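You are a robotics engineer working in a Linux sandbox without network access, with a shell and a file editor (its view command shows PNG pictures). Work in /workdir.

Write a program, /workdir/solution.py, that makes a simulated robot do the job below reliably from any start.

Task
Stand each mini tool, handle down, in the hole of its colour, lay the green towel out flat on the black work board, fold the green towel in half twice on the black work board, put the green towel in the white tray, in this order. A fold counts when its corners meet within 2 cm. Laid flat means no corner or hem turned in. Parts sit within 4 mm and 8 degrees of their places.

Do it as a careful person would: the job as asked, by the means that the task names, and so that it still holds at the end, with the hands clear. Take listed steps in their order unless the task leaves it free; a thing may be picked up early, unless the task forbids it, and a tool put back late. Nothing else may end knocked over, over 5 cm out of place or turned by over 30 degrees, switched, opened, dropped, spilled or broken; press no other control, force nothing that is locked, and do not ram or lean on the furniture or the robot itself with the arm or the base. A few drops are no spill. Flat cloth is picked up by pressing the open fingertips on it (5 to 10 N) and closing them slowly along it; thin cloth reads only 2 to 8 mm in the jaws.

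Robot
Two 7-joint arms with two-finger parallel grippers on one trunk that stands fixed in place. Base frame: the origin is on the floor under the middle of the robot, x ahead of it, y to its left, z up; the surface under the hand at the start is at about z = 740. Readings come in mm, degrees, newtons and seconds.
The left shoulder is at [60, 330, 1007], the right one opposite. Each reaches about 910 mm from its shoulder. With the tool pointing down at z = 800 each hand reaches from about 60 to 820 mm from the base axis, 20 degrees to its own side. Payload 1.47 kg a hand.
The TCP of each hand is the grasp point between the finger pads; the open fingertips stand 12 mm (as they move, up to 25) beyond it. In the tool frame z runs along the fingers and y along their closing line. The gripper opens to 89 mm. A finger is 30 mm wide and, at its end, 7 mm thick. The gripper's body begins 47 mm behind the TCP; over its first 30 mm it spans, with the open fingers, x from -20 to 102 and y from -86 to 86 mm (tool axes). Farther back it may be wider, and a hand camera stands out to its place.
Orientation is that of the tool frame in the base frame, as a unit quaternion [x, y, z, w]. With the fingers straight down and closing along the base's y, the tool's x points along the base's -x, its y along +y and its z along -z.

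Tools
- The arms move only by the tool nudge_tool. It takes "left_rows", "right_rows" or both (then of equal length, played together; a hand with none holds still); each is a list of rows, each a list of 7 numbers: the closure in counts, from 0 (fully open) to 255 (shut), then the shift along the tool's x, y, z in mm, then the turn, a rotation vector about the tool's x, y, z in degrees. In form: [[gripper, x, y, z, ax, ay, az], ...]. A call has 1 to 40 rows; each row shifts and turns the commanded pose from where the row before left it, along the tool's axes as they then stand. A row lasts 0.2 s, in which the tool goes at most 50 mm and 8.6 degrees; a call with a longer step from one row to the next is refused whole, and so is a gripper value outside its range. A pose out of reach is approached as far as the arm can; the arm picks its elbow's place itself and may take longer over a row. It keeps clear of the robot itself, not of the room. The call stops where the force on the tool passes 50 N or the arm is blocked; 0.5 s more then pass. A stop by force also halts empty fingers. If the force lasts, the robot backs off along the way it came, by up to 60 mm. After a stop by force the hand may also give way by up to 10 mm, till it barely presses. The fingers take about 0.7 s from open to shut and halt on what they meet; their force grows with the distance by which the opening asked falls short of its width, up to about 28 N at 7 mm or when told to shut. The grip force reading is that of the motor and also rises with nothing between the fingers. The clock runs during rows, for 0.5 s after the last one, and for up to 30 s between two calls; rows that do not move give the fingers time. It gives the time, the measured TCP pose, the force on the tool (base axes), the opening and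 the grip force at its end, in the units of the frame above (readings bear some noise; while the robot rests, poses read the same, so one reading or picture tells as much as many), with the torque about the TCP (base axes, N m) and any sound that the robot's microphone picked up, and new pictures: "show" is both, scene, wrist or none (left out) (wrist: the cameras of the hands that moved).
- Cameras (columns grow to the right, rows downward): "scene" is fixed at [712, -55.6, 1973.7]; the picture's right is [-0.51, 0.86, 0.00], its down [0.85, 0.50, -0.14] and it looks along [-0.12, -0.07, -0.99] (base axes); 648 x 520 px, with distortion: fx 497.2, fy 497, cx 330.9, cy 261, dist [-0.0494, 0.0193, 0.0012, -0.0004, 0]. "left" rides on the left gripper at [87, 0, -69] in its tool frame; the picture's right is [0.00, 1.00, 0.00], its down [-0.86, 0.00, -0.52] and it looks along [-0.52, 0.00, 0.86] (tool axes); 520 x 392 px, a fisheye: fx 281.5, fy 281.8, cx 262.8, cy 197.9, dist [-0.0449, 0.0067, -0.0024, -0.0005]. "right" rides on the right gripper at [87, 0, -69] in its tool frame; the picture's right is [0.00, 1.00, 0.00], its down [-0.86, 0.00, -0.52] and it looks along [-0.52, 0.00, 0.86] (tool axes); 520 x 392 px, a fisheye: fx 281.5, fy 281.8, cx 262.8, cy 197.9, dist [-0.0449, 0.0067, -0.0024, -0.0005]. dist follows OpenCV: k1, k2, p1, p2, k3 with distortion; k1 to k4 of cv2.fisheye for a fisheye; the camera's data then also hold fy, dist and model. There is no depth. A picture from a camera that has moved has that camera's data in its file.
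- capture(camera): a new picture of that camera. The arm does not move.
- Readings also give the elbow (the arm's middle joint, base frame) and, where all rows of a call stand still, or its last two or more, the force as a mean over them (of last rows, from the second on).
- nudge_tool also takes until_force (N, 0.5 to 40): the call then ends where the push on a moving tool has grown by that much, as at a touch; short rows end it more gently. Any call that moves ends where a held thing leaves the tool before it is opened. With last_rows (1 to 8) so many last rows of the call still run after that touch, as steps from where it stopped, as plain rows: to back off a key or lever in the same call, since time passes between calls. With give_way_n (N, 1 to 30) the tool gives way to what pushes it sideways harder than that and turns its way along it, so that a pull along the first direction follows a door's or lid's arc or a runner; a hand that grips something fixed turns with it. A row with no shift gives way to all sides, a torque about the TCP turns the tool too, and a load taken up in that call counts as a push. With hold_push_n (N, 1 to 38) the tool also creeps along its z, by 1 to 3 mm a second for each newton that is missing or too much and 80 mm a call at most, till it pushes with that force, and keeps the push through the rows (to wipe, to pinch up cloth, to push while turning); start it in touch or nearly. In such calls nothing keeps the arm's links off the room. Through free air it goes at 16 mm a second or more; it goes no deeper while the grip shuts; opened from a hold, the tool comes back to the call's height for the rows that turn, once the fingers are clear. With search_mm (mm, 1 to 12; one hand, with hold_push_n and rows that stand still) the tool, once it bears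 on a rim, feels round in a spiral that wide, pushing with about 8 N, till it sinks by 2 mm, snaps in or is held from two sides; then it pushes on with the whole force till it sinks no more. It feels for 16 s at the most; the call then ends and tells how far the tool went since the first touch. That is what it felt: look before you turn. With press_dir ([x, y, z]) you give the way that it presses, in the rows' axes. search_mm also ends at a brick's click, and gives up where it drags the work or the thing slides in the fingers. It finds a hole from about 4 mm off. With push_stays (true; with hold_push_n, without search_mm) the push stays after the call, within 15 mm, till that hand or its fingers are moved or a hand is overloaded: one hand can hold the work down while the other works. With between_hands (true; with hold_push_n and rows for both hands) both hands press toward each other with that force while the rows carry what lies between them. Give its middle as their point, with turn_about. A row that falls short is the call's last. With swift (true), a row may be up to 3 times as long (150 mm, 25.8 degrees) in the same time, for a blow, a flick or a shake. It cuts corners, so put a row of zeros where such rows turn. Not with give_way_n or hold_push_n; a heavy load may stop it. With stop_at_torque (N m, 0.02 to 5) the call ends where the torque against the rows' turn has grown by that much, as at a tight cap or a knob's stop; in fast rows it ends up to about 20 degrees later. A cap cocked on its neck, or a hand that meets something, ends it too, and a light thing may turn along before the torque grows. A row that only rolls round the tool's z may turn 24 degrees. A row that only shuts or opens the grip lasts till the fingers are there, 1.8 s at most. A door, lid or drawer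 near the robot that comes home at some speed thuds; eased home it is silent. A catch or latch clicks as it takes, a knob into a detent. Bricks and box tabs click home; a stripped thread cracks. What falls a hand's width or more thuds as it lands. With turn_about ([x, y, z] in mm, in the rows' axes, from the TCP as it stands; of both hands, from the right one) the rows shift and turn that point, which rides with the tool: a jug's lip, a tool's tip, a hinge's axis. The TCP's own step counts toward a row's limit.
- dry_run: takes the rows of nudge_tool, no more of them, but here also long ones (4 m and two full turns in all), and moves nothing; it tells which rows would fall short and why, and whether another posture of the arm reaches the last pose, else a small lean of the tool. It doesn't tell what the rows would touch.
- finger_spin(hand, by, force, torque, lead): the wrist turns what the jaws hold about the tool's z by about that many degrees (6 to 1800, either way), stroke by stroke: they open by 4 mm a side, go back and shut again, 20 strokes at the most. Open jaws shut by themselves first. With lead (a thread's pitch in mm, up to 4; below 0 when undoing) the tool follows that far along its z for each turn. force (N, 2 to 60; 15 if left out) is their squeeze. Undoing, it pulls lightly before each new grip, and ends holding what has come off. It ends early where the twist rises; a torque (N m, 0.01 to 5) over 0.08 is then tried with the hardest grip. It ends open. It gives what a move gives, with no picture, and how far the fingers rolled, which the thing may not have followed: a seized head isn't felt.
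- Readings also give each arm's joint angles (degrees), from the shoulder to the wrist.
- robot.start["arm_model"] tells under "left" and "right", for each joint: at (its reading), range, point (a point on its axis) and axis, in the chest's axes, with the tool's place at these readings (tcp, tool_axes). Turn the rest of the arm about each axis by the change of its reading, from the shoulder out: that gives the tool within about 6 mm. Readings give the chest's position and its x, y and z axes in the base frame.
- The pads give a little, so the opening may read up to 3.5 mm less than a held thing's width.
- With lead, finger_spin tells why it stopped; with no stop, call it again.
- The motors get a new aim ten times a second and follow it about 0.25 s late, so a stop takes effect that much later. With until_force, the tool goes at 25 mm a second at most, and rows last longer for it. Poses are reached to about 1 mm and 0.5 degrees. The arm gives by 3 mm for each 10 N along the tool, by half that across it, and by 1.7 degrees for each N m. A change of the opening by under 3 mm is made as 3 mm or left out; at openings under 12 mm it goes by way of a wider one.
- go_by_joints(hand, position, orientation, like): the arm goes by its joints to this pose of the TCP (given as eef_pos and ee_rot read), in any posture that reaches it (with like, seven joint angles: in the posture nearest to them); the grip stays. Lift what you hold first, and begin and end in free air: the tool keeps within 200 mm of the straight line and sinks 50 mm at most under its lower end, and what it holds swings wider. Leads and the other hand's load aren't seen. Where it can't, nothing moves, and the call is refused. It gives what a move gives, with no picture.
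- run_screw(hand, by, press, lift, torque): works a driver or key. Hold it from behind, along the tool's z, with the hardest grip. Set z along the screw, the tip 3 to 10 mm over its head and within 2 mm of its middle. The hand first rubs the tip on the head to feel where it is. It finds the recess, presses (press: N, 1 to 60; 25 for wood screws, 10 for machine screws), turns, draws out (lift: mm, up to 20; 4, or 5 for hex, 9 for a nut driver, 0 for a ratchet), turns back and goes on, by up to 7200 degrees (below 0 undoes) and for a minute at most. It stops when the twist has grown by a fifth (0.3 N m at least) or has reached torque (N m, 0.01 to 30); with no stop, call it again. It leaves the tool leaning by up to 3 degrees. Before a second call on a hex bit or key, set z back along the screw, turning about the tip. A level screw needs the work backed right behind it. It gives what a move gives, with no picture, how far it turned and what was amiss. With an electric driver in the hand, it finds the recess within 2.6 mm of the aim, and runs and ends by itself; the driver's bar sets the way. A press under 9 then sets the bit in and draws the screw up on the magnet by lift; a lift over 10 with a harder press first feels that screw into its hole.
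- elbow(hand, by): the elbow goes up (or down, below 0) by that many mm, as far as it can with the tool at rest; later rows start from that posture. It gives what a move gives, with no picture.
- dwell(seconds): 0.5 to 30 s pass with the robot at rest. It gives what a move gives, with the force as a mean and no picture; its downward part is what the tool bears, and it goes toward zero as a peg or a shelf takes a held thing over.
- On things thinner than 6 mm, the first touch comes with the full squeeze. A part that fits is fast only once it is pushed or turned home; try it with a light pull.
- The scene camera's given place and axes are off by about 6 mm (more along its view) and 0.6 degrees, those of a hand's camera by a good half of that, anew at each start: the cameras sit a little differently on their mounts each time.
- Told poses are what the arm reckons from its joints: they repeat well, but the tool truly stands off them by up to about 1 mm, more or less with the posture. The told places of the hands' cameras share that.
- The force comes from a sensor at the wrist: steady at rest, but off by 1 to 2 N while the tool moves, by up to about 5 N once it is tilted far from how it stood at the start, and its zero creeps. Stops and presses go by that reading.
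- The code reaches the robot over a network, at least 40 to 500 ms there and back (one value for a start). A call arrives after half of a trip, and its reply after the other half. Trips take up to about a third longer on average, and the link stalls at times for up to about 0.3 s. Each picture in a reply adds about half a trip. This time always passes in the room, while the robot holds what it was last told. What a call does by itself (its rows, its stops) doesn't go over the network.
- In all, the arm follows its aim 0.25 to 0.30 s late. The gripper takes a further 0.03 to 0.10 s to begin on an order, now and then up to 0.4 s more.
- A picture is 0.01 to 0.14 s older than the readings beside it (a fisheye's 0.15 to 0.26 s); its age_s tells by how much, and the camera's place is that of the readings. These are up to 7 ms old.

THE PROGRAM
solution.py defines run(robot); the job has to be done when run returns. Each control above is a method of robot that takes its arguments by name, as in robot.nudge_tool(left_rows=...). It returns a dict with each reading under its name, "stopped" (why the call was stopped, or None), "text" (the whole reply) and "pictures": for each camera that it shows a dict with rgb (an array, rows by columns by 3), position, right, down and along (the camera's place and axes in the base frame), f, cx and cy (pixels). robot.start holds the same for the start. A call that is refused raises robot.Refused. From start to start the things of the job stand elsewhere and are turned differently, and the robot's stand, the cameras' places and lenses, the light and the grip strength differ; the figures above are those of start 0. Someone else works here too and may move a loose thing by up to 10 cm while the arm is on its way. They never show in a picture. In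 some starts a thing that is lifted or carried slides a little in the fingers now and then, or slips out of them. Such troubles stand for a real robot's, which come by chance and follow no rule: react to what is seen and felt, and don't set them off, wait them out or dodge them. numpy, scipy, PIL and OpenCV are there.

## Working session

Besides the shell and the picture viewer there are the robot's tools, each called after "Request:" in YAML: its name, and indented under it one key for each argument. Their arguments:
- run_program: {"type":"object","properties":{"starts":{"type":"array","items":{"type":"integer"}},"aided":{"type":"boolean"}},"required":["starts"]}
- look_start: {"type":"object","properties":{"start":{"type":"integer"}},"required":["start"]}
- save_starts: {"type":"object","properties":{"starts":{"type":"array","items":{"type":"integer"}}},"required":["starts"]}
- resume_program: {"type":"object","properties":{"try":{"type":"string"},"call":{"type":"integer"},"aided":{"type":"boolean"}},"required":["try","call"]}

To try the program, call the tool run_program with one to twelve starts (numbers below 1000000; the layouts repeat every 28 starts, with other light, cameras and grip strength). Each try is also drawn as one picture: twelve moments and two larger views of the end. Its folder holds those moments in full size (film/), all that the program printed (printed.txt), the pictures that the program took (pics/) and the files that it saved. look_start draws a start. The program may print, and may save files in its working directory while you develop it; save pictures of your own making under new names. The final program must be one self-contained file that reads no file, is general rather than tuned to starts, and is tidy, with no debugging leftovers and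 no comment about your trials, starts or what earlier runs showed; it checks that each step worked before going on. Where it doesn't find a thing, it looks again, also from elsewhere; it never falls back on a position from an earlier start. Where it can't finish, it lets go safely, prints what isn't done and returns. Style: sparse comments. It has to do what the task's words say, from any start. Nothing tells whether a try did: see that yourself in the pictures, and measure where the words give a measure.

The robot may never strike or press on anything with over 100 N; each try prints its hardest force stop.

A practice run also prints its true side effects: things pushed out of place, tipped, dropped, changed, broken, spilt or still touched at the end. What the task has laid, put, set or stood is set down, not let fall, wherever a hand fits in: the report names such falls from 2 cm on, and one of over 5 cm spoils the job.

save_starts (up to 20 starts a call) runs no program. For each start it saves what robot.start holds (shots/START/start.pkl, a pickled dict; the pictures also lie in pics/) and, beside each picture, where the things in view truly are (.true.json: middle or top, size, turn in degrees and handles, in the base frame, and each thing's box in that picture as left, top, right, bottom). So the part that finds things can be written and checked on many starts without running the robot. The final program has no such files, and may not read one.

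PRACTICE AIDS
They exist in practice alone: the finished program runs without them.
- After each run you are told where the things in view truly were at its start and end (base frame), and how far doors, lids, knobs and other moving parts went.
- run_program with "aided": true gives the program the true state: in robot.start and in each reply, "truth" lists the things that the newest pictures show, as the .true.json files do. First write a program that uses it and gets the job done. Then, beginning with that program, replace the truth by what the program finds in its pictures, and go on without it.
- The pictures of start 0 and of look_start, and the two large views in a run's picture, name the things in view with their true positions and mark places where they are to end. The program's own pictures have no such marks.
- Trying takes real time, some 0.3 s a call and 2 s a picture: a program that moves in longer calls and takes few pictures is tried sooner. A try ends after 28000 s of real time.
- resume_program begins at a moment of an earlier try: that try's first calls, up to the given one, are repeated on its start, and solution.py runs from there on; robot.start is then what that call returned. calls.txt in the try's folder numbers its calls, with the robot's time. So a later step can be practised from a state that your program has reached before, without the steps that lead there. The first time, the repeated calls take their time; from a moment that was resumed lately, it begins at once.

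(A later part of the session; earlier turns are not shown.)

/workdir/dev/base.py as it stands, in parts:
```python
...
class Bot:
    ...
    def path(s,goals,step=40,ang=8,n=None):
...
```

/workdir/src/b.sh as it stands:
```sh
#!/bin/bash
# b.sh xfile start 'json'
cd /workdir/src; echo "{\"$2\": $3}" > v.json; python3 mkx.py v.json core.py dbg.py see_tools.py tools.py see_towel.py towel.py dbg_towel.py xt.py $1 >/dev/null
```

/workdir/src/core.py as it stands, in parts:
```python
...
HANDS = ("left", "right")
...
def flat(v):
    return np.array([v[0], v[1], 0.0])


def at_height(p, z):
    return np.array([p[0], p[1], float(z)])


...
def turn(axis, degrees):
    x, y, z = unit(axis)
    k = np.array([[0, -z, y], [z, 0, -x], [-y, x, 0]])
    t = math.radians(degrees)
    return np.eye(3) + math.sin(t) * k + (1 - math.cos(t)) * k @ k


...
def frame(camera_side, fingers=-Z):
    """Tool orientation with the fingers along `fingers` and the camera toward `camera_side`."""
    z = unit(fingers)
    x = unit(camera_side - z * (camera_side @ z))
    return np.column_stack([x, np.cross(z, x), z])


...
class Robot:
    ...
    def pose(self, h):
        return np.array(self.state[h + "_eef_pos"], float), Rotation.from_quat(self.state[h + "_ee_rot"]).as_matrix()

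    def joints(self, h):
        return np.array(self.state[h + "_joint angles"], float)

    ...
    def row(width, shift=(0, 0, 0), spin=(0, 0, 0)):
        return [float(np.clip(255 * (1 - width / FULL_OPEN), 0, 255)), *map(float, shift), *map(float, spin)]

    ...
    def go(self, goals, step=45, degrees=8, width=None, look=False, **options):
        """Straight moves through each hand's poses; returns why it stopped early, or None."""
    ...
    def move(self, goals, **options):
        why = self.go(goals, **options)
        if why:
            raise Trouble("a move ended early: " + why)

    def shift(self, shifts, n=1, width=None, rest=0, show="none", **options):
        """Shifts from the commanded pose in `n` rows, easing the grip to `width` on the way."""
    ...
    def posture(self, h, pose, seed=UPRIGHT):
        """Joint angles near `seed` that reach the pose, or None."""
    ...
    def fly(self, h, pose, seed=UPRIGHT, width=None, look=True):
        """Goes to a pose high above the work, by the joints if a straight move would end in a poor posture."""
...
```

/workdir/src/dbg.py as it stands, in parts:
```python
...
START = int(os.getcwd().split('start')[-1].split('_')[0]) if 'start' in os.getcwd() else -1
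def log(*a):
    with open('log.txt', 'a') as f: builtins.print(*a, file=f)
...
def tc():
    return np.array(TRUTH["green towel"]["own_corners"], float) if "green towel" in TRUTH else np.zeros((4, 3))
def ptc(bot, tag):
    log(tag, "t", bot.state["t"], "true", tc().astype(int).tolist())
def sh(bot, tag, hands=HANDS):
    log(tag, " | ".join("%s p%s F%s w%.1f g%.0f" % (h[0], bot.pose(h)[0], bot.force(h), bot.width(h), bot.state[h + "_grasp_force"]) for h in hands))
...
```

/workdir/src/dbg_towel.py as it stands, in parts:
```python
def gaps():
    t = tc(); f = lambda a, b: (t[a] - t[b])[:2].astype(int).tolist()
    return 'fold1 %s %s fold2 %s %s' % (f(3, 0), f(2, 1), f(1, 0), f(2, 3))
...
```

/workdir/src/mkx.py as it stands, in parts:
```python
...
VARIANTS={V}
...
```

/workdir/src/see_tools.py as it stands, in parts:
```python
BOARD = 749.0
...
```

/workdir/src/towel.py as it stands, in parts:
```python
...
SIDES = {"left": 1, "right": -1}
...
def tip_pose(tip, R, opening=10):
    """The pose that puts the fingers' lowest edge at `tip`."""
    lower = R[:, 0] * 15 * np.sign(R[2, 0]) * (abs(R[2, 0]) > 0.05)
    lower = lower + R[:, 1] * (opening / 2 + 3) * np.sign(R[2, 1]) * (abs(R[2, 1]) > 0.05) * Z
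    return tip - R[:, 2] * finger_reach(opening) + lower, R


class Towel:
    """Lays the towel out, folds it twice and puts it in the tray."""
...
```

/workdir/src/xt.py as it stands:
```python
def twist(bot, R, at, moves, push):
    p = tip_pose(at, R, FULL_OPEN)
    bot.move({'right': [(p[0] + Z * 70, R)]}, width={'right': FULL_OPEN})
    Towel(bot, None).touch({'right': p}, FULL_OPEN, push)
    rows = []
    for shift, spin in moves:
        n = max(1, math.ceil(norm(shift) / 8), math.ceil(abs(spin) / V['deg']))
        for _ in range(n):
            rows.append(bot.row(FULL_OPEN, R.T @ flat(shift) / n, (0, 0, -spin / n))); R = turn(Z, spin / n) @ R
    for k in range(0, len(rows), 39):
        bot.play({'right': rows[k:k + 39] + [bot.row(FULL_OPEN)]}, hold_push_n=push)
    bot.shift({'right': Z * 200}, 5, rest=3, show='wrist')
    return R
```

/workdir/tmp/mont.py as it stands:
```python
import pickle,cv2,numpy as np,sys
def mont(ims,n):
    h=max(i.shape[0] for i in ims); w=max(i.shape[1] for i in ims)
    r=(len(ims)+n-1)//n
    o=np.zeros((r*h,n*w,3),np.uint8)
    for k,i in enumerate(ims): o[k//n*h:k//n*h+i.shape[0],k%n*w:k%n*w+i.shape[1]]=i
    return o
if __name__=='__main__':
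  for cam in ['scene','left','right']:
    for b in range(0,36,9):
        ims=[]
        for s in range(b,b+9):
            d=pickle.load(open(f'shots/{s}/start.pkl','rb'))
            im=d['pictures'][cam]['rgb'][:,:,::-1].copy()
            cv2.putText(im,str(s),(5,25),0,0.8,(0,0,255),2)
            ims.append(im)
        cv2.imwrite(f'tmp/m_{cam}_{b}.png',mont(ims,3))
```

View /workdir/tmp/s.png

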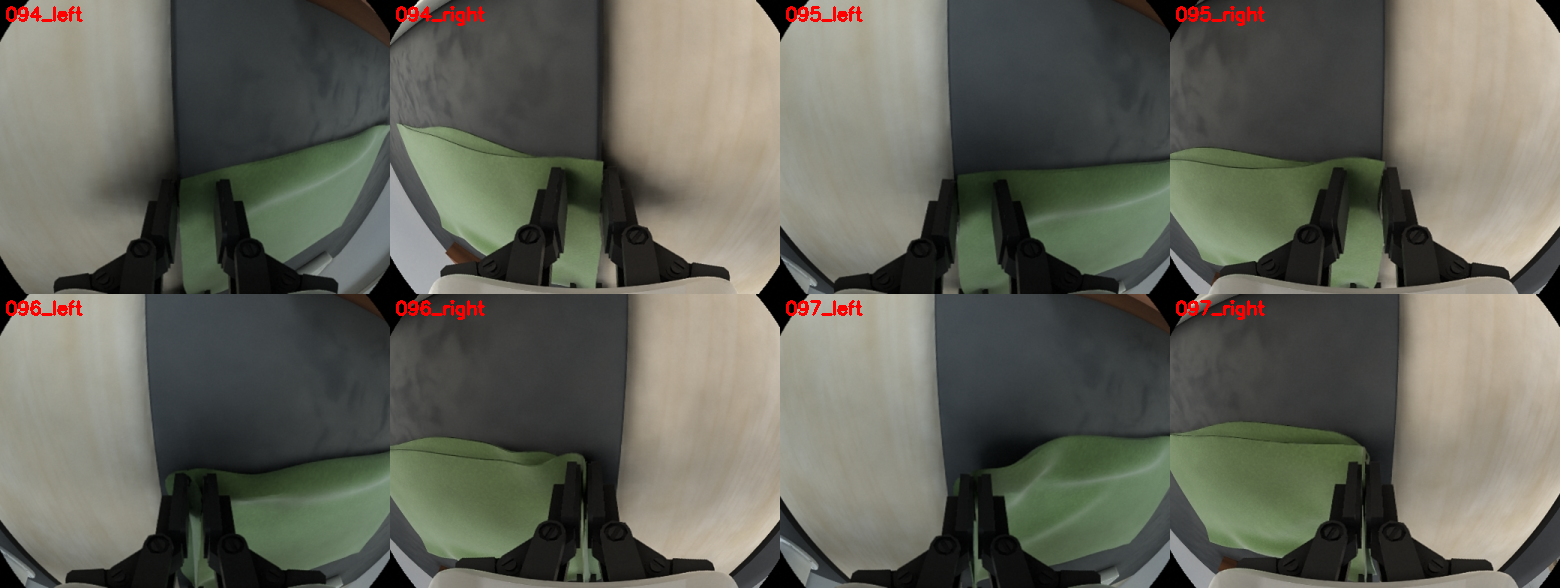

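```bash
cd /workdir; cat > dev/zoom.py <<'E'
import sys,glob,cv2,os
sys.path.insert(0,'/workdir/tmp')
from mont import mont
run=glob.glob('/workdir/runs/'+sys.argv[1]+'*')[0]
a,b=map(int,sys.argv[2].split('-')); cols=int(sys.argv[3]); pat=sys.argv[4] if len(sys.argv)>4 else ''
r=int(sys.argv[5]) if len(sys.argv)>5 else 70
ims=[]
for f in sorted(glob.glob(run+'/pics/*.png')):
    n=os.path.basename(f)
    if a<=int(n.split('_')[0])<=b and 'scene' not in n and pat in n:
        im=cv2.imread(f)[240-r*3//4-10:240+r*3//4-10,262-r:262+r]; im=cv2.resize(im,(360,270),interpolation=cv2.INTER_CUBIC)
        im=(255*(im/255.)**.7).astype('uint8')
        cv2.putText(im,n[:-4],(5,20),0,.6,(0,0,255),2); ims.append(im)
cv2.imwrite('/workdir/tmp/s.png',mont(ims,cols))
E
python3 dev/zoom.py 028 95-97 3
cd src; cat > x13.py <<'E'

V = dict(f=20, H=140, zend=12, rel=50, adv=0, lv=14)
def run(robot):
    V.update(VARIANTS[START]); log(VARIANTS[START])
    bot = Robot(robot); T = Towel(bot, None); ptc(bot, 'begin'); bot.asked = dict(left=0, right=0)
    R = {h: frame(SIDES[h] * Y) for h in HANDS}
    tips = {h: at_height(bot.pose(h)[0], BOARD) for h in HANDS}
    bot.move({h: [tip_pose(tips[h] + Z * V['H'], R[h])] for h in HANDS}, step=V['lv'], look=True); ptc(bot, 'up'); sh(bot, 'up')
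    t = tc(); far = (t[1] + t[2]) / 2; d = flat(far - X * V['f'] + Y * 18 - tips['right'])
    bot.move({h: [tip_pose(tips[h] + d - X * back + Z * up, R[h]) for back, up in ((85, 122), (35, 88), (10, 50))] for h in HANDS}, step=V['lv'], look=True); ptc(bot, 'over')
    t = tc(); far = (t[1] + t[2]) / 2; d = flat(far - X * V['f'] + Y * 18 - tips['right'])
    bot.move({h: [tip_pose(tips[h] + d + Z * V['zend'], R[h])] for h in HANDS}, step=V['lv'], look=True); ptc(bot, 'down'); sh(bot, 'down')
    bot.shift({h: X * V['adv'] for h in HANDS}, 3, width=V['rel'], rest=3, show='wrist'); ptc(bot, 'open')
    bot.shift({h: Z * 90 + X * 10 for h in HANDS}, 6, rest=3, show='wrist'); ptc(bot, 'clear')
    log('GAP2', gaps())
E
./b.sh x13.py 57 '{}'
```

```text
(no output)
```

View /workdir/tmp/s.png

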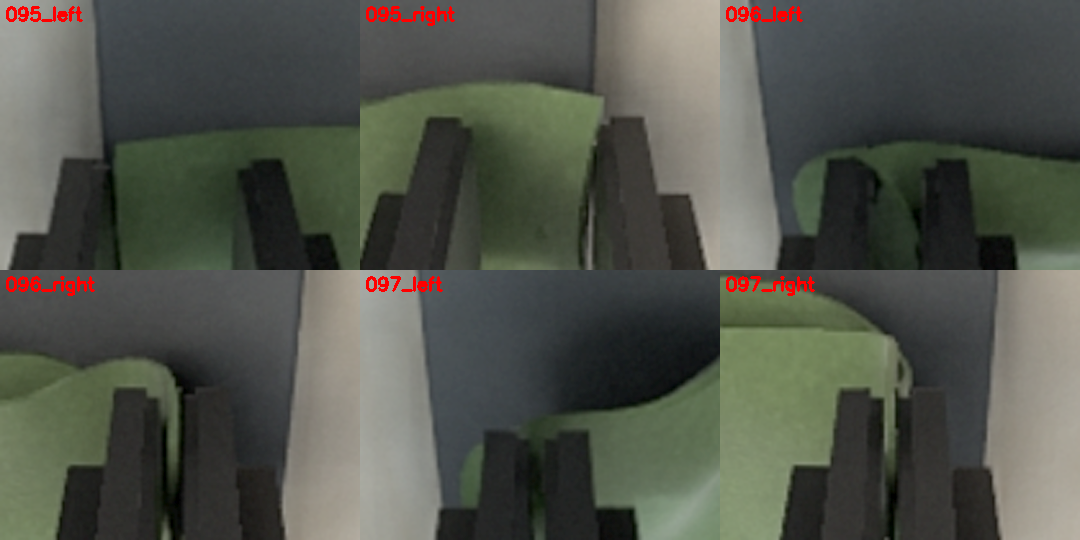

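Request:
resume_program:
  try: "028_start57"
  call: 69
  aided: true

```text
start 57: the program ran to its end; ended at 205 s after 5 calls; force stops 0; side effects: none; picture: runs/029_start57/film.png
truly, at the start (base frame, mm): mini trowel middle [485.0, 230.0, 756.0], turned 179.0 degrees; mini dibber middle [529.0, 234.0, 756.0], turned 179.0 degrees; mini rake middle [573.0, 232.0, 758.0], turned 179.0 degrees; mini brush middle [617.0, 236.0, 756.0], turned 178.0 degrees; mini spade middle [661.0, 234.0, 756.0], turned 179.0 degrees; mini lifter middle [705.0, 233.0, 756.0], turned 179.0 degrees; mini tamper middle [749.0, 238.0, 756.0], turned 179.0 degrees; mini pick middle [793.0, 232.0, 756.0], turned 180.0 degrees; green towel middle [725.0, -178.0, 750.0], its own corners [[512.0, -18.0, 750.0], [506.0, -318.0, 752.0], [929.0, -331.0, 750.0], [934.0, -31.0, 750.0]], 100% lying open; black work board top [725.0, -135.0, 749.0], turned -90.0 degrees; tray top [625.0, -460.0, 753.0], turned -90.0 degrees
truly, at the end (base frame, mm): mini trowel middle [485.0, 230.0, 756.0], turned 179.0 degrees; mini dibber middle [529.0, 234.0, 756.0], turned 179.0 degrees; mini rake middle [573.0, 232.0, 758.0], turned 179.0 degrees; mini brush middle [617.0, 236.0, 756.0], turned 178.0 degrees; mini spade middle [661.0, 234.0, 756.0], turned 179.0 degrees; mini lifter middle [705.0, 233.0, 756.0], turned 179.0 degrees; mini tamper middle [749.0, 238.0, 756.0], turned 179.0 degrees; mini pick middle [793.0, 232.0, 756.0], turned 180.0 degrees; green towel middle [604.0, -136.0, 756.0], its own corners [[638.0, -235.0, 795.0], [644.0, -250.0, 753.0], [654.0, -245.0, 750.0], [638.0, -226.0, 782.0]], 26% lying open; black work board top [725.0, -135.0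, 749.0], turned -90.0 degrees; tray top [625.0, -460.0, 753.0], turned -90.0 degrees; black work board middle [725.0, -135.0, 744.0], turned -90.0 degrees; tool block middle [640.0, 93.0, 769.0], turned 0.0 degrees; white tray middle [625.0, -460.0, 764.0], turned -90.0 degrees
```

```bash
cd /workdir; cat runs/029*/log.txt; python3 dev/sheet.py 029 98-199 4 0.75
```

```text
{'s': 0}
begin t 190.2 true [[464, -248, 801], [728, -249, 753], [737, -241, 750], [464, -245, 784]]
up t 193.2 true [[464, -249, 907], [657, -251, 753], [667, -245, 750], [464, -245, 891]]
up l p[465.6 -61.8 913.7] F[ 0.3 -2.5 -0.2] w2.3 g8 | r p[ 464.  -231.1  914.4] F[-0.3  2.1 -0.1] w2.3 g28
over t 197.7 true [[631, -248, 816], [657, -251, 753], [666, -245, 750], [631, -245, 800]]
down t 199.7 true [[642, -248, 780], [645, -249, 754], [655, -244, 750], [641, -242, 762]]
down l p[644.1 -62.3 786.7] F[-0.2 -2.4  0.4] w2.3 g8 | r p[ 641.7 -229.8  787.1] F[-0.3  2.1  1.7] w2.3 g28
open t 202.3 true [[638, -235, 795], [644, -250, 753], [654, -245, 750], [638, -226, 782]]
clear t 204.8 true [[638, -235, 795], [644, -250, 753], [654, -245, 750], [638, -226, 782]]
GAP2 fold1 [0, 9] [10, 5] fold2 [6, -15] [16, -19]
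```

View /workdir/tmp/s.png

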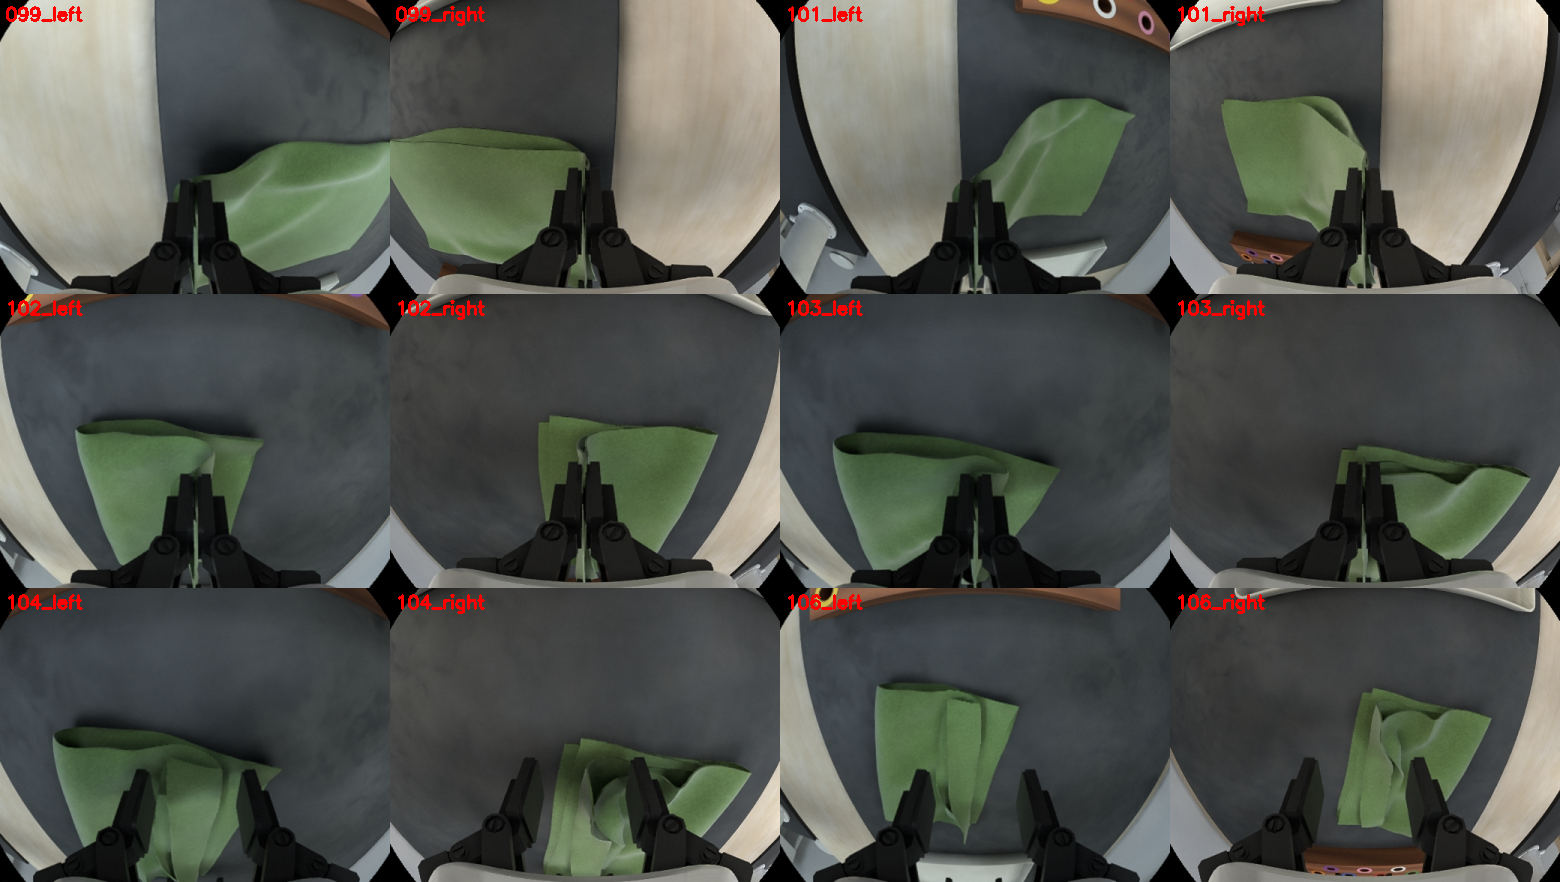

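```bash
cd /workdir; tail -6 runs/029*/calls.txt; python3 dev/zoom.py 029 102-106 4 _ 150
```

```text
69 190.2 s nudge_tool
70 193.2 s nudge_tool
71 197.7 s nudge_tool
72 199.7 s nudge_tool
73 202.3 s nudge_tool
74 204.8 s nudge_tool
```

View /workdir/tmp/s.png

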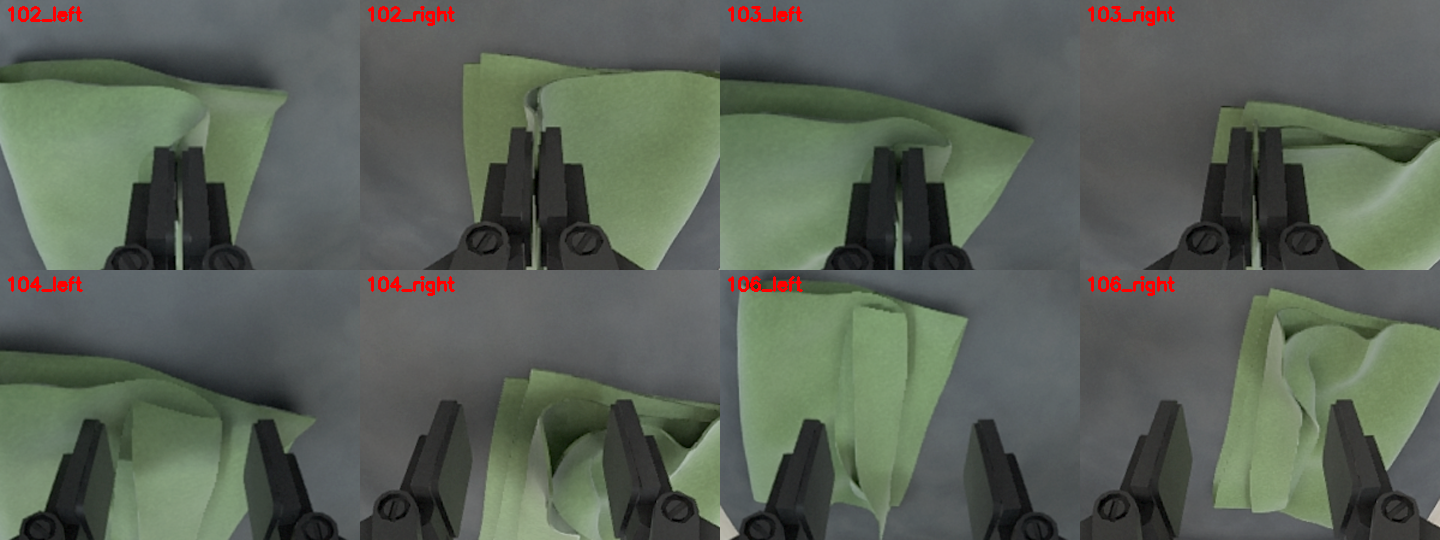

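```bash
cd /workdir/src; cat > x13.py <<'E'

V = dict(path=[(120, 125), (80, 95), (53, 50)], low=[(25, 22), (0, 10), (-15, 9)], rel=40, adv=20, out=[(20, 6), (30, 80)], lv=14, lean=0)
def run(robot):
    V.update(VARIANTS[START]); log(VARIANTS[START])
    bot = Robot(robot); T = Towel(bot, None); ptc(bot, 'begin'); bot.asked = dict(left=0, right=0)
    R = {h: frame(SIDES[h] * Y) for h in HANDS}
    tips = {h: at_height(bot.pose(h)[0], BOARD) for h in HANDS}
    t = tc(); far = (t[1] + t[2]) / 2; d = flat(far + Y * 16 - tips['right'])
    bot.move({h: [tip_pose(tips[h] + d - X * back + Z * up, R[h]) for back, up in V['path']] for h in HANDS}, step=V['lv'], look=True); ptc(bot, 'over')
    bot.move({h: [tip_pose(tips[h] + d - X * back + Z * up, R[h]) for back, up in V['low']] for h in HANDS}, step=V['lv'], look=True); ptc(bot, 'down')
    bot.shift({h: X * V['adv'] for h in HANDS}, 4, width=V['rel'], rest=3, show='wrist'); ptc(bot, 'open')
    bot.move({h: [(bot.pose(h)[0] + X * a + Z * b, R[h]) for a, b in V['out']] for h in HANDS}, step=12, look=True); ptc(bot, 'clear')
    log('GAP2', gaps())
E
./b.sh x13.py 57 '{}'
```

```text
(no output)
```

Request:
resume_program:
  try: "029_start57"
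  call: 70
  aided: true

```text
start 57: the program ran to its end; ended at 203 s after 4 calls; force stops 0; side effects: td towel is still touched; picture: runs/030_start57/film.png
truly, at the start (base frame, mm): mini trowel middle [485.0, 230.0, 756.0], turned 179.0 degrees; mini dibber middle [529.0, 234.0, 756.0], turned 179.0 degrees; mini rake middle [573.0, 232.0, 758.0], turned 179.0 degrees; mini brush middle [617.0, 236.0, 756.0], turned 178.0 degrees; mini spade middle [661.0, 234.0, 756.0], turned 179.0 degrees; mini lifter middle [705.0, 233.0, 756.0], turned 179.0 degrees; mini tamper middle [749.0, 238.0, 756.0], turned 179.0 degrees; mini pick middle [793.0, 232.0, 756.0], turned 180.0 degrees; green towel middle [725.0, -178.0, 750.0], its own corners [[512.0, -18.0, 750.0], [506.0, -318.0, 752.0], [929.0, -331.0, 750.0], [934.0, -31.0, 750.0]], 100% lying open; black work board top [725.0, -135.0, 749.0], turned -90.0 degrees; tray top [625.0, -460.0, 753.0], turned -90.0 degrees
truly, at the end (base frame, mm): mini trowel middle [485.0, 230.0, 756.0], turned 179.0 degrees; mini dibber middle [529.0, 234.0, 756.0], turned 179.0 degrees; mini rake middle [573.0, 232.0, 758.0], turned 179.0 degrees; mini brush middle [617.0, 236.0, 756.0], turned 178.0 degrees; mini spade middle [661.0, 234.0, 756.0], turned 179.0 degrees; mini lifter middle [705.0, 233.0, 756.0], turned 179.0 degrees; mini tamper middle [749.0, 238.0, 756.0], turned 179.0 degrees; mini pick middle [793.0, 232.0, 756.0], turned 180.0 degrees; green towel middle [625.0, -142.0, 755.0], its own corners [[710.0, -237.0, 767.0], [691.0, -244.0, 753.0], [699.0, -237.0, 750.0], [686.0, -231.0, 779.0]], 28% lying open; black work board top [725.0, -135.0, 749.0], turned -90.0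 degrees; black work board middle [725.0, -135.0, 744.0], turned -90.0 degrees; tool block middle [640.0, 93.0, 769.0], turned 0.0 degrees; white tray middle [625.0, -460.0, 764.0], turned -90.0 degrees
```

```bash
cd /workdir; cat runs/030*/log.txt; python3 dev/zoom.py 030 102-126 4 _ 150
```

```text
{'s': 0}
begin t 193.2 true [[464, -249, 907], [657, -251, 753], [667, -245, 750], [464, -245, 891]]
over t 197.3 true [[608, -250, 817], [657, -251, 753], [666, -245, 750], [608, -247, 801]]
   TEXT t 199.5 left hand out of reach, approached as far as the arm can: row 7 (row 7: the arm is stretched; short by 9.0 mm and 0.0 degrees)
down t 199.5 true [[677, -249, 779], [688, -245, 754], [698, -239, 750], [677, -246, 763]]
   TEXT t 201.0 left hand out of reach, approached as far as the arm can: row 1 (row 1: the arm is stretched; short by 5.0 mm and 0.0 degrees)
open t 201.0 true [[686, -237, 788], [690, -245, 753], [699, -238, 750], [683, -235, 774]]
   TEXT t 202.5 left hand out of reach, approached as far as the arm can: row 1 (row 1: the arm is stretched; short by 9.0 mm and 0.0 degrees)
Traceback (most recent call last):
  File "solution.py", line 1083, in run
    try: _run(robot)
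         ~~~~^^^^^^^
  File "solution.py", line 1077, in run
    bot.move({h: [(bot.pose(h)[0] + X * a + Z * b, R[h]) for a, b in V['out']] for h in HANDS}, step=12, look=True); ptc(bot, 'clear')
    ~~~~~~~~^^^^^^^^^^^^^^^^^^^^^^^^^^^^^^^^^^^^^^^^^^^^^^^^^^^^^^^^^^^^^^^^^^^^^^^^^^^^^^^^^^^^^^^^^^^^^^^^^^^^^^^
  File "solution.py", line 270, in move
    raise Trouble("a move ended early: " + why)
<run_path>.Trouble: a move ended early: fell short

PRINT CRASH
```

View /workdir/tmp/s.png

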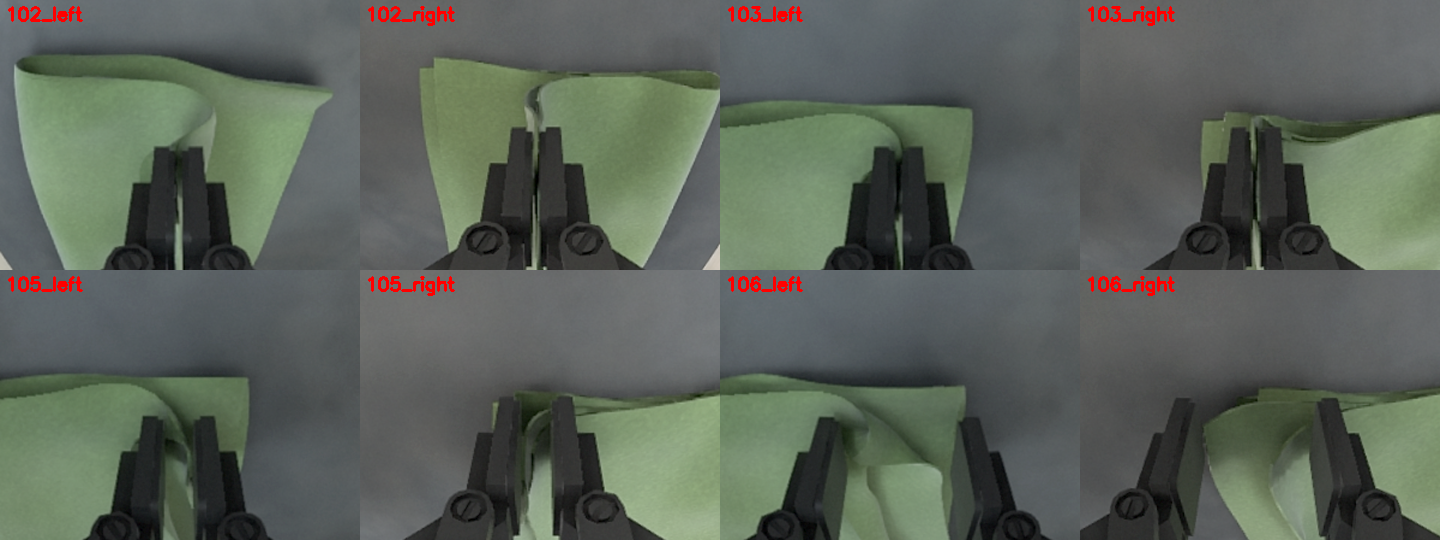

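```bash
cd /workdir/src; tail -2 ../runs/030*/calls.txt; cat > x14.py <<'E'

V = {}
def run(robot):
    bot = Robot(robot); ptc(bot, 'begin')
    bot.go({h: [(bot.pose(h)[0] - X * 12 + Z * 50, bot.pose(h)[1])] for h in HANDS}, step=12, look=True); ptc(bot, 'clear')
    bot.go({h: [(bot.pose(h)[0] - X * 40 + Z * 30 + Y * SIDES[h] * 25, bot.pose(h)[1])] for h in HANDS}, step=12, width=dict(left=88, right=88), look=True); ptc(bot, 'clear')
    log('GAP2', gaps())
E
./b.sh x14.py 57 '{}'
```

```text
73 201.0 s nudge_tool
74 202.5 s nudge_tool
```

Request:
resume_program:
  try: "030_start57"
  call: 74
  aided: true

```text
start 57: the program ran to its end; ended at 207 s after 2 calls; force stops 0; side effects: none; picture: runs/031_start57/film.png
truly, at the start (base frame, mm): mini trowel middle [485.0, 230.0, 756.0], turned 179.0 degrees; mini dibber middle [529.0, 234.0, 756.0], turned 179.0 degrees; mini rake middle [573.0, 232.0, 758.0], turned 179.0 degrees; mini brush middle [617.0, 236.0, 756.0], turned 178.0 degrees; mini spade middle [661.0, 234.0, 756.0], turned 179.0 degrees; mini lifter middle [705.0, 233.0, 756.0], turned 179.0 degrees; mini tamper middle [749.0, 238.0, 756.0], turned 179.0 degrees; mini pick middle [793.0, 232.0, 756.0], turned 180.0 degrees; green towel middle [725.0, -178.0, 750.0], its own corners [[512.0, -18.0, 750.0], [506.0, -318.0, 752.0], [929.0, -331.0, 750.0], [934.0, -31.0, 750.0]], 100% lying open; black work board top [725.0, -135.0, 749.0], turned -90.0 degrees; tray top [625.0, -460.0, 753.0], turned -90.0 degrees
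truly, at the end (base frame, mm): mini trowel middle [485.0, 230.0, 756.0], turned 179.0 degrees; mini dibber middle [529.0, 234.0, 756.0], turned 179.0 degrees; mini rake middle [573.0, 232.0, 758.0], turned 179.0 degrees; mini brush middle [617.0, 236.0, 756.0], turned 178.0 degrees; mini spade middle [661.0, 234.0, 756.0], turned 179.0 degrees; mini lifter middle [705.0, 233.0, 756.0], turned 179.0 degrees; mini tamper middle [749.0, 238.0, 756.0], turned 179.0 degrees; mini pick middle [793.0, 232.0, 756.0], turned 180.0 degrees; green towel middle [626.0, -142.0, 754.0], its own corners [[713.0, -238.0, 750.0], [691.0, -244.0, 752.0], [699.0, -237.0, 750.0], [696.0, -232.0, 759.0]], 28% lying open; black work board top [725.0, -135.0, 749.0], turned -90.0 degrees; tray top [625.0, -460.0, 753.0], turned -90.0 degrees; tool block middle [640.0, 93.0, 769.0], turned 0.0 degrees; black work board middle [725.0, -135.0, 744.0], turned -90.0 degrees; white tray middle [625.0, -460.0, 764.0], turned -90.0 degrees
```

```bash
cd /workdir; cat runs/031*/log.txt; python3 dev/zoom.py 031 107-126 4 _ 150
```

```text
   TEXT t 202.5 left hand out of reach, approached as far as the arm can: row 1 (row 1: the arm is stretched; short by 9.0 mm and 0.0 degrees)
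begin t 202.5 true [[710, -237, 766], [691, -244, 753], [699, -237, 750], [686, -231, 779]]
clear t 204.9 true [[713, -238, 750], [691, -244, 752], [699, -237, 750], [696, -232, 759]]
clear t 207.2 true [[713, -238, 750], [691, -244, 752], [699, -237, 750], [696, -232, 759]]
GAP2 fold1 [-17, 6] [8, 7] fold2 [-22, -6] [3, -5]
```

View /workdir/tmp/s.png

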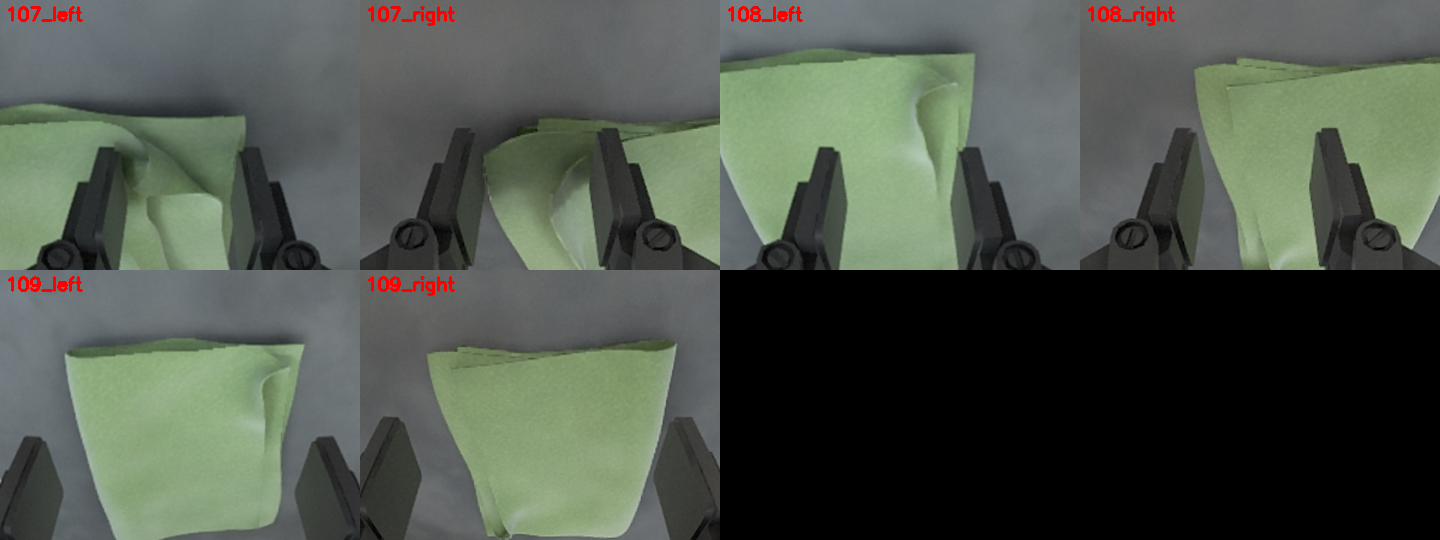

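```bash
cd /workdir/src; sed -n 40,56p ../runs/026*/calls.txt | tr '\n' ';'; cat > x14.py <<'E'

V = {}
def run(robot):
    bot = Robot(robot); ptc(bot, 'begin')
    bot.move({'left': [(np.array([470, 40, 960.]), frame(Y))], 'right': [(np.array([470, -230, 900.]), frame(-Y))]})
    bot.fly('left', (np.array([470, 30, 990.]), frame(-Y)))
    bot.move({'left': [(np.array([470, 0, 900.]), frame(-Y))]}, width=dict(left=45, right=45))
    log(bot.joints('left'), bot.joints('right'))
    r = robot.dry_run(left_rows=[bot.row(45, (5, 0, 0))] * 24)
    log(r['text'][:600])
    for y in (-50, -100, -150):
        for lean in (0, 8, 16):
            R = turn(X, -lean) @ frame(-Y)
            log(y, lean, max(x for x in range(500, 760, 5) if bot.posture('left', tip_pose(np.array([x, y, 760.]), R)) is not None))
E
./b.sh x14.py 57 '{}'
```

```text
40 105.5 s nudge_tool;41 108.7 s nudge_tool;42 109.9 s nudge_tool;43 111.5 s nudge_tool;44 120.2 s nudge_tool;45 128.8 s nudge_tool;46 137.5 s nudge_tool;47 139.4 s nudge_tool;48 141.6 s nudge_tool;49 144.4 s nudge_tool;50 146.4 s nudge_tool;51 148.2 s nudge_tool;52 149.8 s nudge_tool;53 151.1 s nudge_tool;54 153.3 s nudge_tool;55 155.5 s nudge_tool;
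```

Request:
resume_program:
  try: "027_start57"
  call: 63
  aided: true

```text
start 57: the program ran to its end; ended at 188 s after 6 calls; force stops 0; side effects: none; picture: runs/032_start57/film.png
truly, at the start (base frame, mm): mini trowel middle [485.0, 230.0, 756.0], turned 179.0 degrees; mini dibber middle [529.0, 234.0, 756.0], turned 179.0 degrees; mini rake middle [573.0, 232.0, 758.0], turned 179.0 degrees; mini brush middle [617.0, 236.0, 756.0], turned 178.0 degrees; mini spade middle [661.0, 234.0, 756.0], turned 179.0 degrees; mini lifter middle [705.0, 233.0, 756.0], turned 179.0 degrees; mini tamper middle [749.0, 238.0, 756.0], turned 179.0 degrees; mini pick middle [793.0, 232.0, 756.0], turned 180.0 degrees; green towel middle [725.0, -178.0, 750.0], its own corners [[512.0, -18.0, 750.0], [506.0, -318.0, 752.0], [929.0, -331.0, 750.0], [934.0, -31.0, 750.0]], 100% lying open; black work board top [725.0, -135.0, 749.0], turned -90.0 degrees; tray top [625.0, -460.0, 753.0], turned -90.0 degrees
truly, at the end (base frame, mm): mini trowel middle [485.0, 230.0, 756.0], turned 179.0 degrees; mini dibber middle [529.0, 234.0, 756.0], turned 179.0 degrees; mini rake middle [573.0, 232.0, 758.0], turned 179.0 degrees; mini brush middle [617.0, 236.0, 756.0], turned 178.0 degrees; mini spade middle [661.0, 234.0, 756.0], turned 179.0 degrees; mini lifter middle [705.0, 233.0, 756.0], turned 179.0 degrees; mini tamper middle [749.0, 238.0, 756.0], turned 179.0 degrees; mini pick middle [793.0, 232.0, 756.0], turned 180.0 degrees; green towel middle [586.0, -146.0, 751.0], its own corners [[434.0, -253.0, 751.0], [733.0, -245.0, 754.0], [736.0, -241.0, 750.0], [438.0, -246.0, 750.0]], 53% lying open; black work board top [725.0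, -135.0, 749.0], turned -90.0 degrees; tray top [625.0, -460.0, 753.0], turned -90.0 degrees; tool block middle [640.0, 93.0, 769.0], turned 0.0 degrees; white tray middle [625.0, -460.0, 764.0], turned -90.0 degrees; black work board middle [725.0, -135.0, 744.0], turned -90.0 degrees
```

```bash
cd /workdir; cat runs/032*/log.txt; sed -n 1,400p src/tools.py | head -150
```

```text
begin t 176.8 true [[434, -253, 751], [733, -245, 754], [736, -241, 750], [438, -246, 750]]
[ 23.1  15.2  17.  109.9  -5.1  55.5 -47.5] [-23.8  -5.4  36.8 133.5   4.5  50.7 100.1]
every row is in reach
-50 0 660
-50 8 675
-50 16 695
-100 0 630
-100 8 645
-100 16 670
-150 0 585
-150 8 605
-150 16 635


GRIP_AT = 62  # from the handle's end
TOOL_OPENING = 30


def park(bot, h):
    side = 1 if h == "left" else -1
    p, R = bot.pose(h)
    if p[2] < 940:
        bot.go({h: [(at_height(p, 950), R)]})
    bot.fly(h, (np.array([400.0, 380 * side, 1020]), frame(-Y * side)), width=FULL_OPEN)


class Tools:
    """Stands the tools in the block with the left hand."""

    def __init__(self, bot):
        self.bot, self.block, self.colours = bot, None, None
        self.lying, self.standing, self.drift = {}, set(), np.zeros(3)

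    def view(self, target, height, side=-Y, hand="left"):
        return self.bot.fly(hand, self.bot.viewpoint(hand, target, height, side), width=FULL_OPEN)

    def survey(self):
        """Finds the block and its colours, and sets both hand cameras right by its rings."""
        bot = self.bot
        for x, y in ((600, 100), (600, 280), (600, -100), (480, 100), (720, 100)):
            block = find_block(self.view(np.array([x, y, BOARD]), 380), [x, y], 330)
            if block:
                break
        else:
            raise Trouble("the tool block is not in sight")
        views, centre = [], block.centre
        cam = self.view(centre + Y * 45, 270)
        block = find_block(cam, centre, 260)
        if not block or len(block.rings) < 8:
            raise Trouble("not all holes are in sight")
        self.colours = np.array([block.rings[k][1] for k in range(8)])
        overview = cam

        def add(hand, cam):
            seen = find_block(cam, block.centre, 260, self.colours)
            if seen and norm(seen.centre - block.centre) > 18:
                raise Trouble("the block has been moved")
            if seen:
                views.append((hand, cam, seen))

        add("left", cam)
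        add("left", self.view(block.centre, 230, X))
        add("left", bot.fly("left", (block.centre + [-30, 150, 130], frame(Z, [0.2, -1, -0.25]))))
        park(bot, "left")
        for side in (Y, X):
            add("right", self.view(block.centre - Y * 40, 260, side, "right"))
        park(bot, "right")
        bot.mount_error.update(calibrate(views)[0])
        self.block = calibrate(views)[1]
        overview = overview.corrected(bot.mount_error["left"])
        self.lying = {k: find_handle(overview, self.colours, k, self.block.centre + Y * 100, 280) for k in range(8)}

    def track_block(self, cam):
        """Follows the block if it has been moved; False if the picture doesn't show it."""
        seen = find_block(cam, self.block.centre, 260, self.colours)
        if seen and max(norm(ring - self.block.holes[k]) for k, (ring, _) in seen.rings.items()) > 4:
            self.block, self.drift = seen, np.zeros(3)
        return seen is not None

    def search(self, k):
        for dx, dy, side in ((0, 110, -Y), (-120, 200, -Y), (0, -90, -Y), (130, 150, X), (-180, 0, X), (0, 0, Y)):
            target = at_height(self.block.centre + [dx, dy, 0], BOARD)
            cam = self.view(target, 340, side)
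            self.track_block(cam)
            found = find_handle(cam, self.colours, k, target, 340)
            if found:
                return found
        raise Trouble("a tool is not in sight")

    def grasp_pose(self, middle, axis):
        """Fingertips down beside the handle, leaning about it as little as the reach allows."""
        spot = middle + axis * (GRIP_AT - HANDLE_LENGTH / 2)
        outward = np.sign(np.cross(axis, -Z) @ (spot - self.bot.arms["left"].shoulder))
        for lean in range(0, 26, 2):
            R = turn(axis, lean * outward) @ frame(axis, axis * -0.05 - Z)
            lowest = (TOOL_OPENING / 2 + 5) * math.sin(math.radians(lean)) + 0.8
            p = spot - R[:, 2] * (finger_reach(TOOL_OPENING) + (HANDLE_RADIUS - lowest) / R[2, 2])
            if self.bot.posture("left", (p + Z * 80, R)) is not None:
                return p, R
        raise Trouble("a tool is out of reach")

    def hover(self, pose):
        """Brings the hand over a lying tool, clear of those that stand, and looks."""
        bot, (p, R) = self.bot, pose
        goal = (p + Z * 80 - flat(R[:, 0]) * 22, R)
        trace, miss = bot.arms["left"].follow(bot.joints("left"), [goal])
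        beside = [self.side() @ (point - self.block.centre) > 62 for point in
                  (goal[0], goal[0] + R @ CAMERA, bot.pose("left")[0])]
        if miss > 1 or abs(trace[-1] - bot.posture("left", goal)).max() > 50 or not all(beside):
            here, S = bot.pose("left")
            if here[2] < 940:
                bot.go({"left": [(at_height(here, 950), S)]})
            high = at_height(goal[0], CRUISE)
            while bot.posture("left", (high, R)) is None and high[0] > 300:
                high = high - X * 25
            bot.fly("left", (high, R))
            bot.move({"left": [(at_height(goal[0], 900), R)]})
        bot.move({"left": [goal]}, width={"left": TOOL_OPENING}, look=True)
        return bot.pictures["left"]

    def side(self):
        """Across the block, toward the left arm's side."""
        across = self.block.R[:, 1]
        return across * np.sign(across @ (self.bot.arms["left"].shoulder - self.block.centre + Y * 600))

    def pick(self, k):
        """Grips tool `k`; returns its handle's end and its axis in the hand's frame, and the grasp pose."""
        bot = self.bot
        for _ in range(4):
            expected = self.lying[k] or self.search(k)
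            cam = self.hover(self.grasp_pose(*expected))
            self.lying[k] = found = find_handle(cam, self.colours, k, expected[0], 150)
            if found and norm(found[0] - expected[0]) < 15 and abs(found[1] @ expected[1]) > 0.96:
                break
        else:
            raise Trouble("a tool can't be made out")
        middle, axis = found[0], found[1] * np.sign(found[1] @ expected[1])
        p, R = self.grasp_pose(middle, axis)
        bot.move({"left": [(p + Z * 50, R), (p + Z * 20, R)]}, step=30)
        down = R.T @ -Z
        rows = [bot.row(TOOL_OPENING, down * step) for step in (5, 5, 4, 2, *[1.2] * 7, -0.7)]
        bot.play({"left": rows + [bot.row(14), bot.row(0), bot.row(0)]}, until_force=2.5, last_rows=4)
        bot.asked["left"] = 0
        q, S = bot.pose("left")
        if not 12 < bot.width("left") < 17 or abs(q[2] - p[2]) > 6:
            self.let_go()
            raise Trouble("the grasp missed")
        grip = Z * (middle[2] - q[2]) / S[2, 2]
        along = unit(S.T @ axis * [1, 0, 1])
        return grip - along * ((q + S @ grip - middle) @ axis + HANDLE_LENGTH / 2), along, (q, S)

    def let_go(self):
        self.bot.shift({"left": Z}, 2, width=TOOL_OPENING, rest=2)
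        self.bot.shift({"left": Z * 70}, 3)

    def upright(self, k, end, along, height, back=0):
        """The pose that holds the tool upright, its end `height` over its hole."""
        toward = turn(Z, 10) @ -self.side()
        R = frame(Z, toward) @ np.array([along, Y, np.cross(along, Y)])
        return self.block.holes[k] + self.drift + Z * height + self.side() * back - R @ end, R

    def stand(self, k):
```

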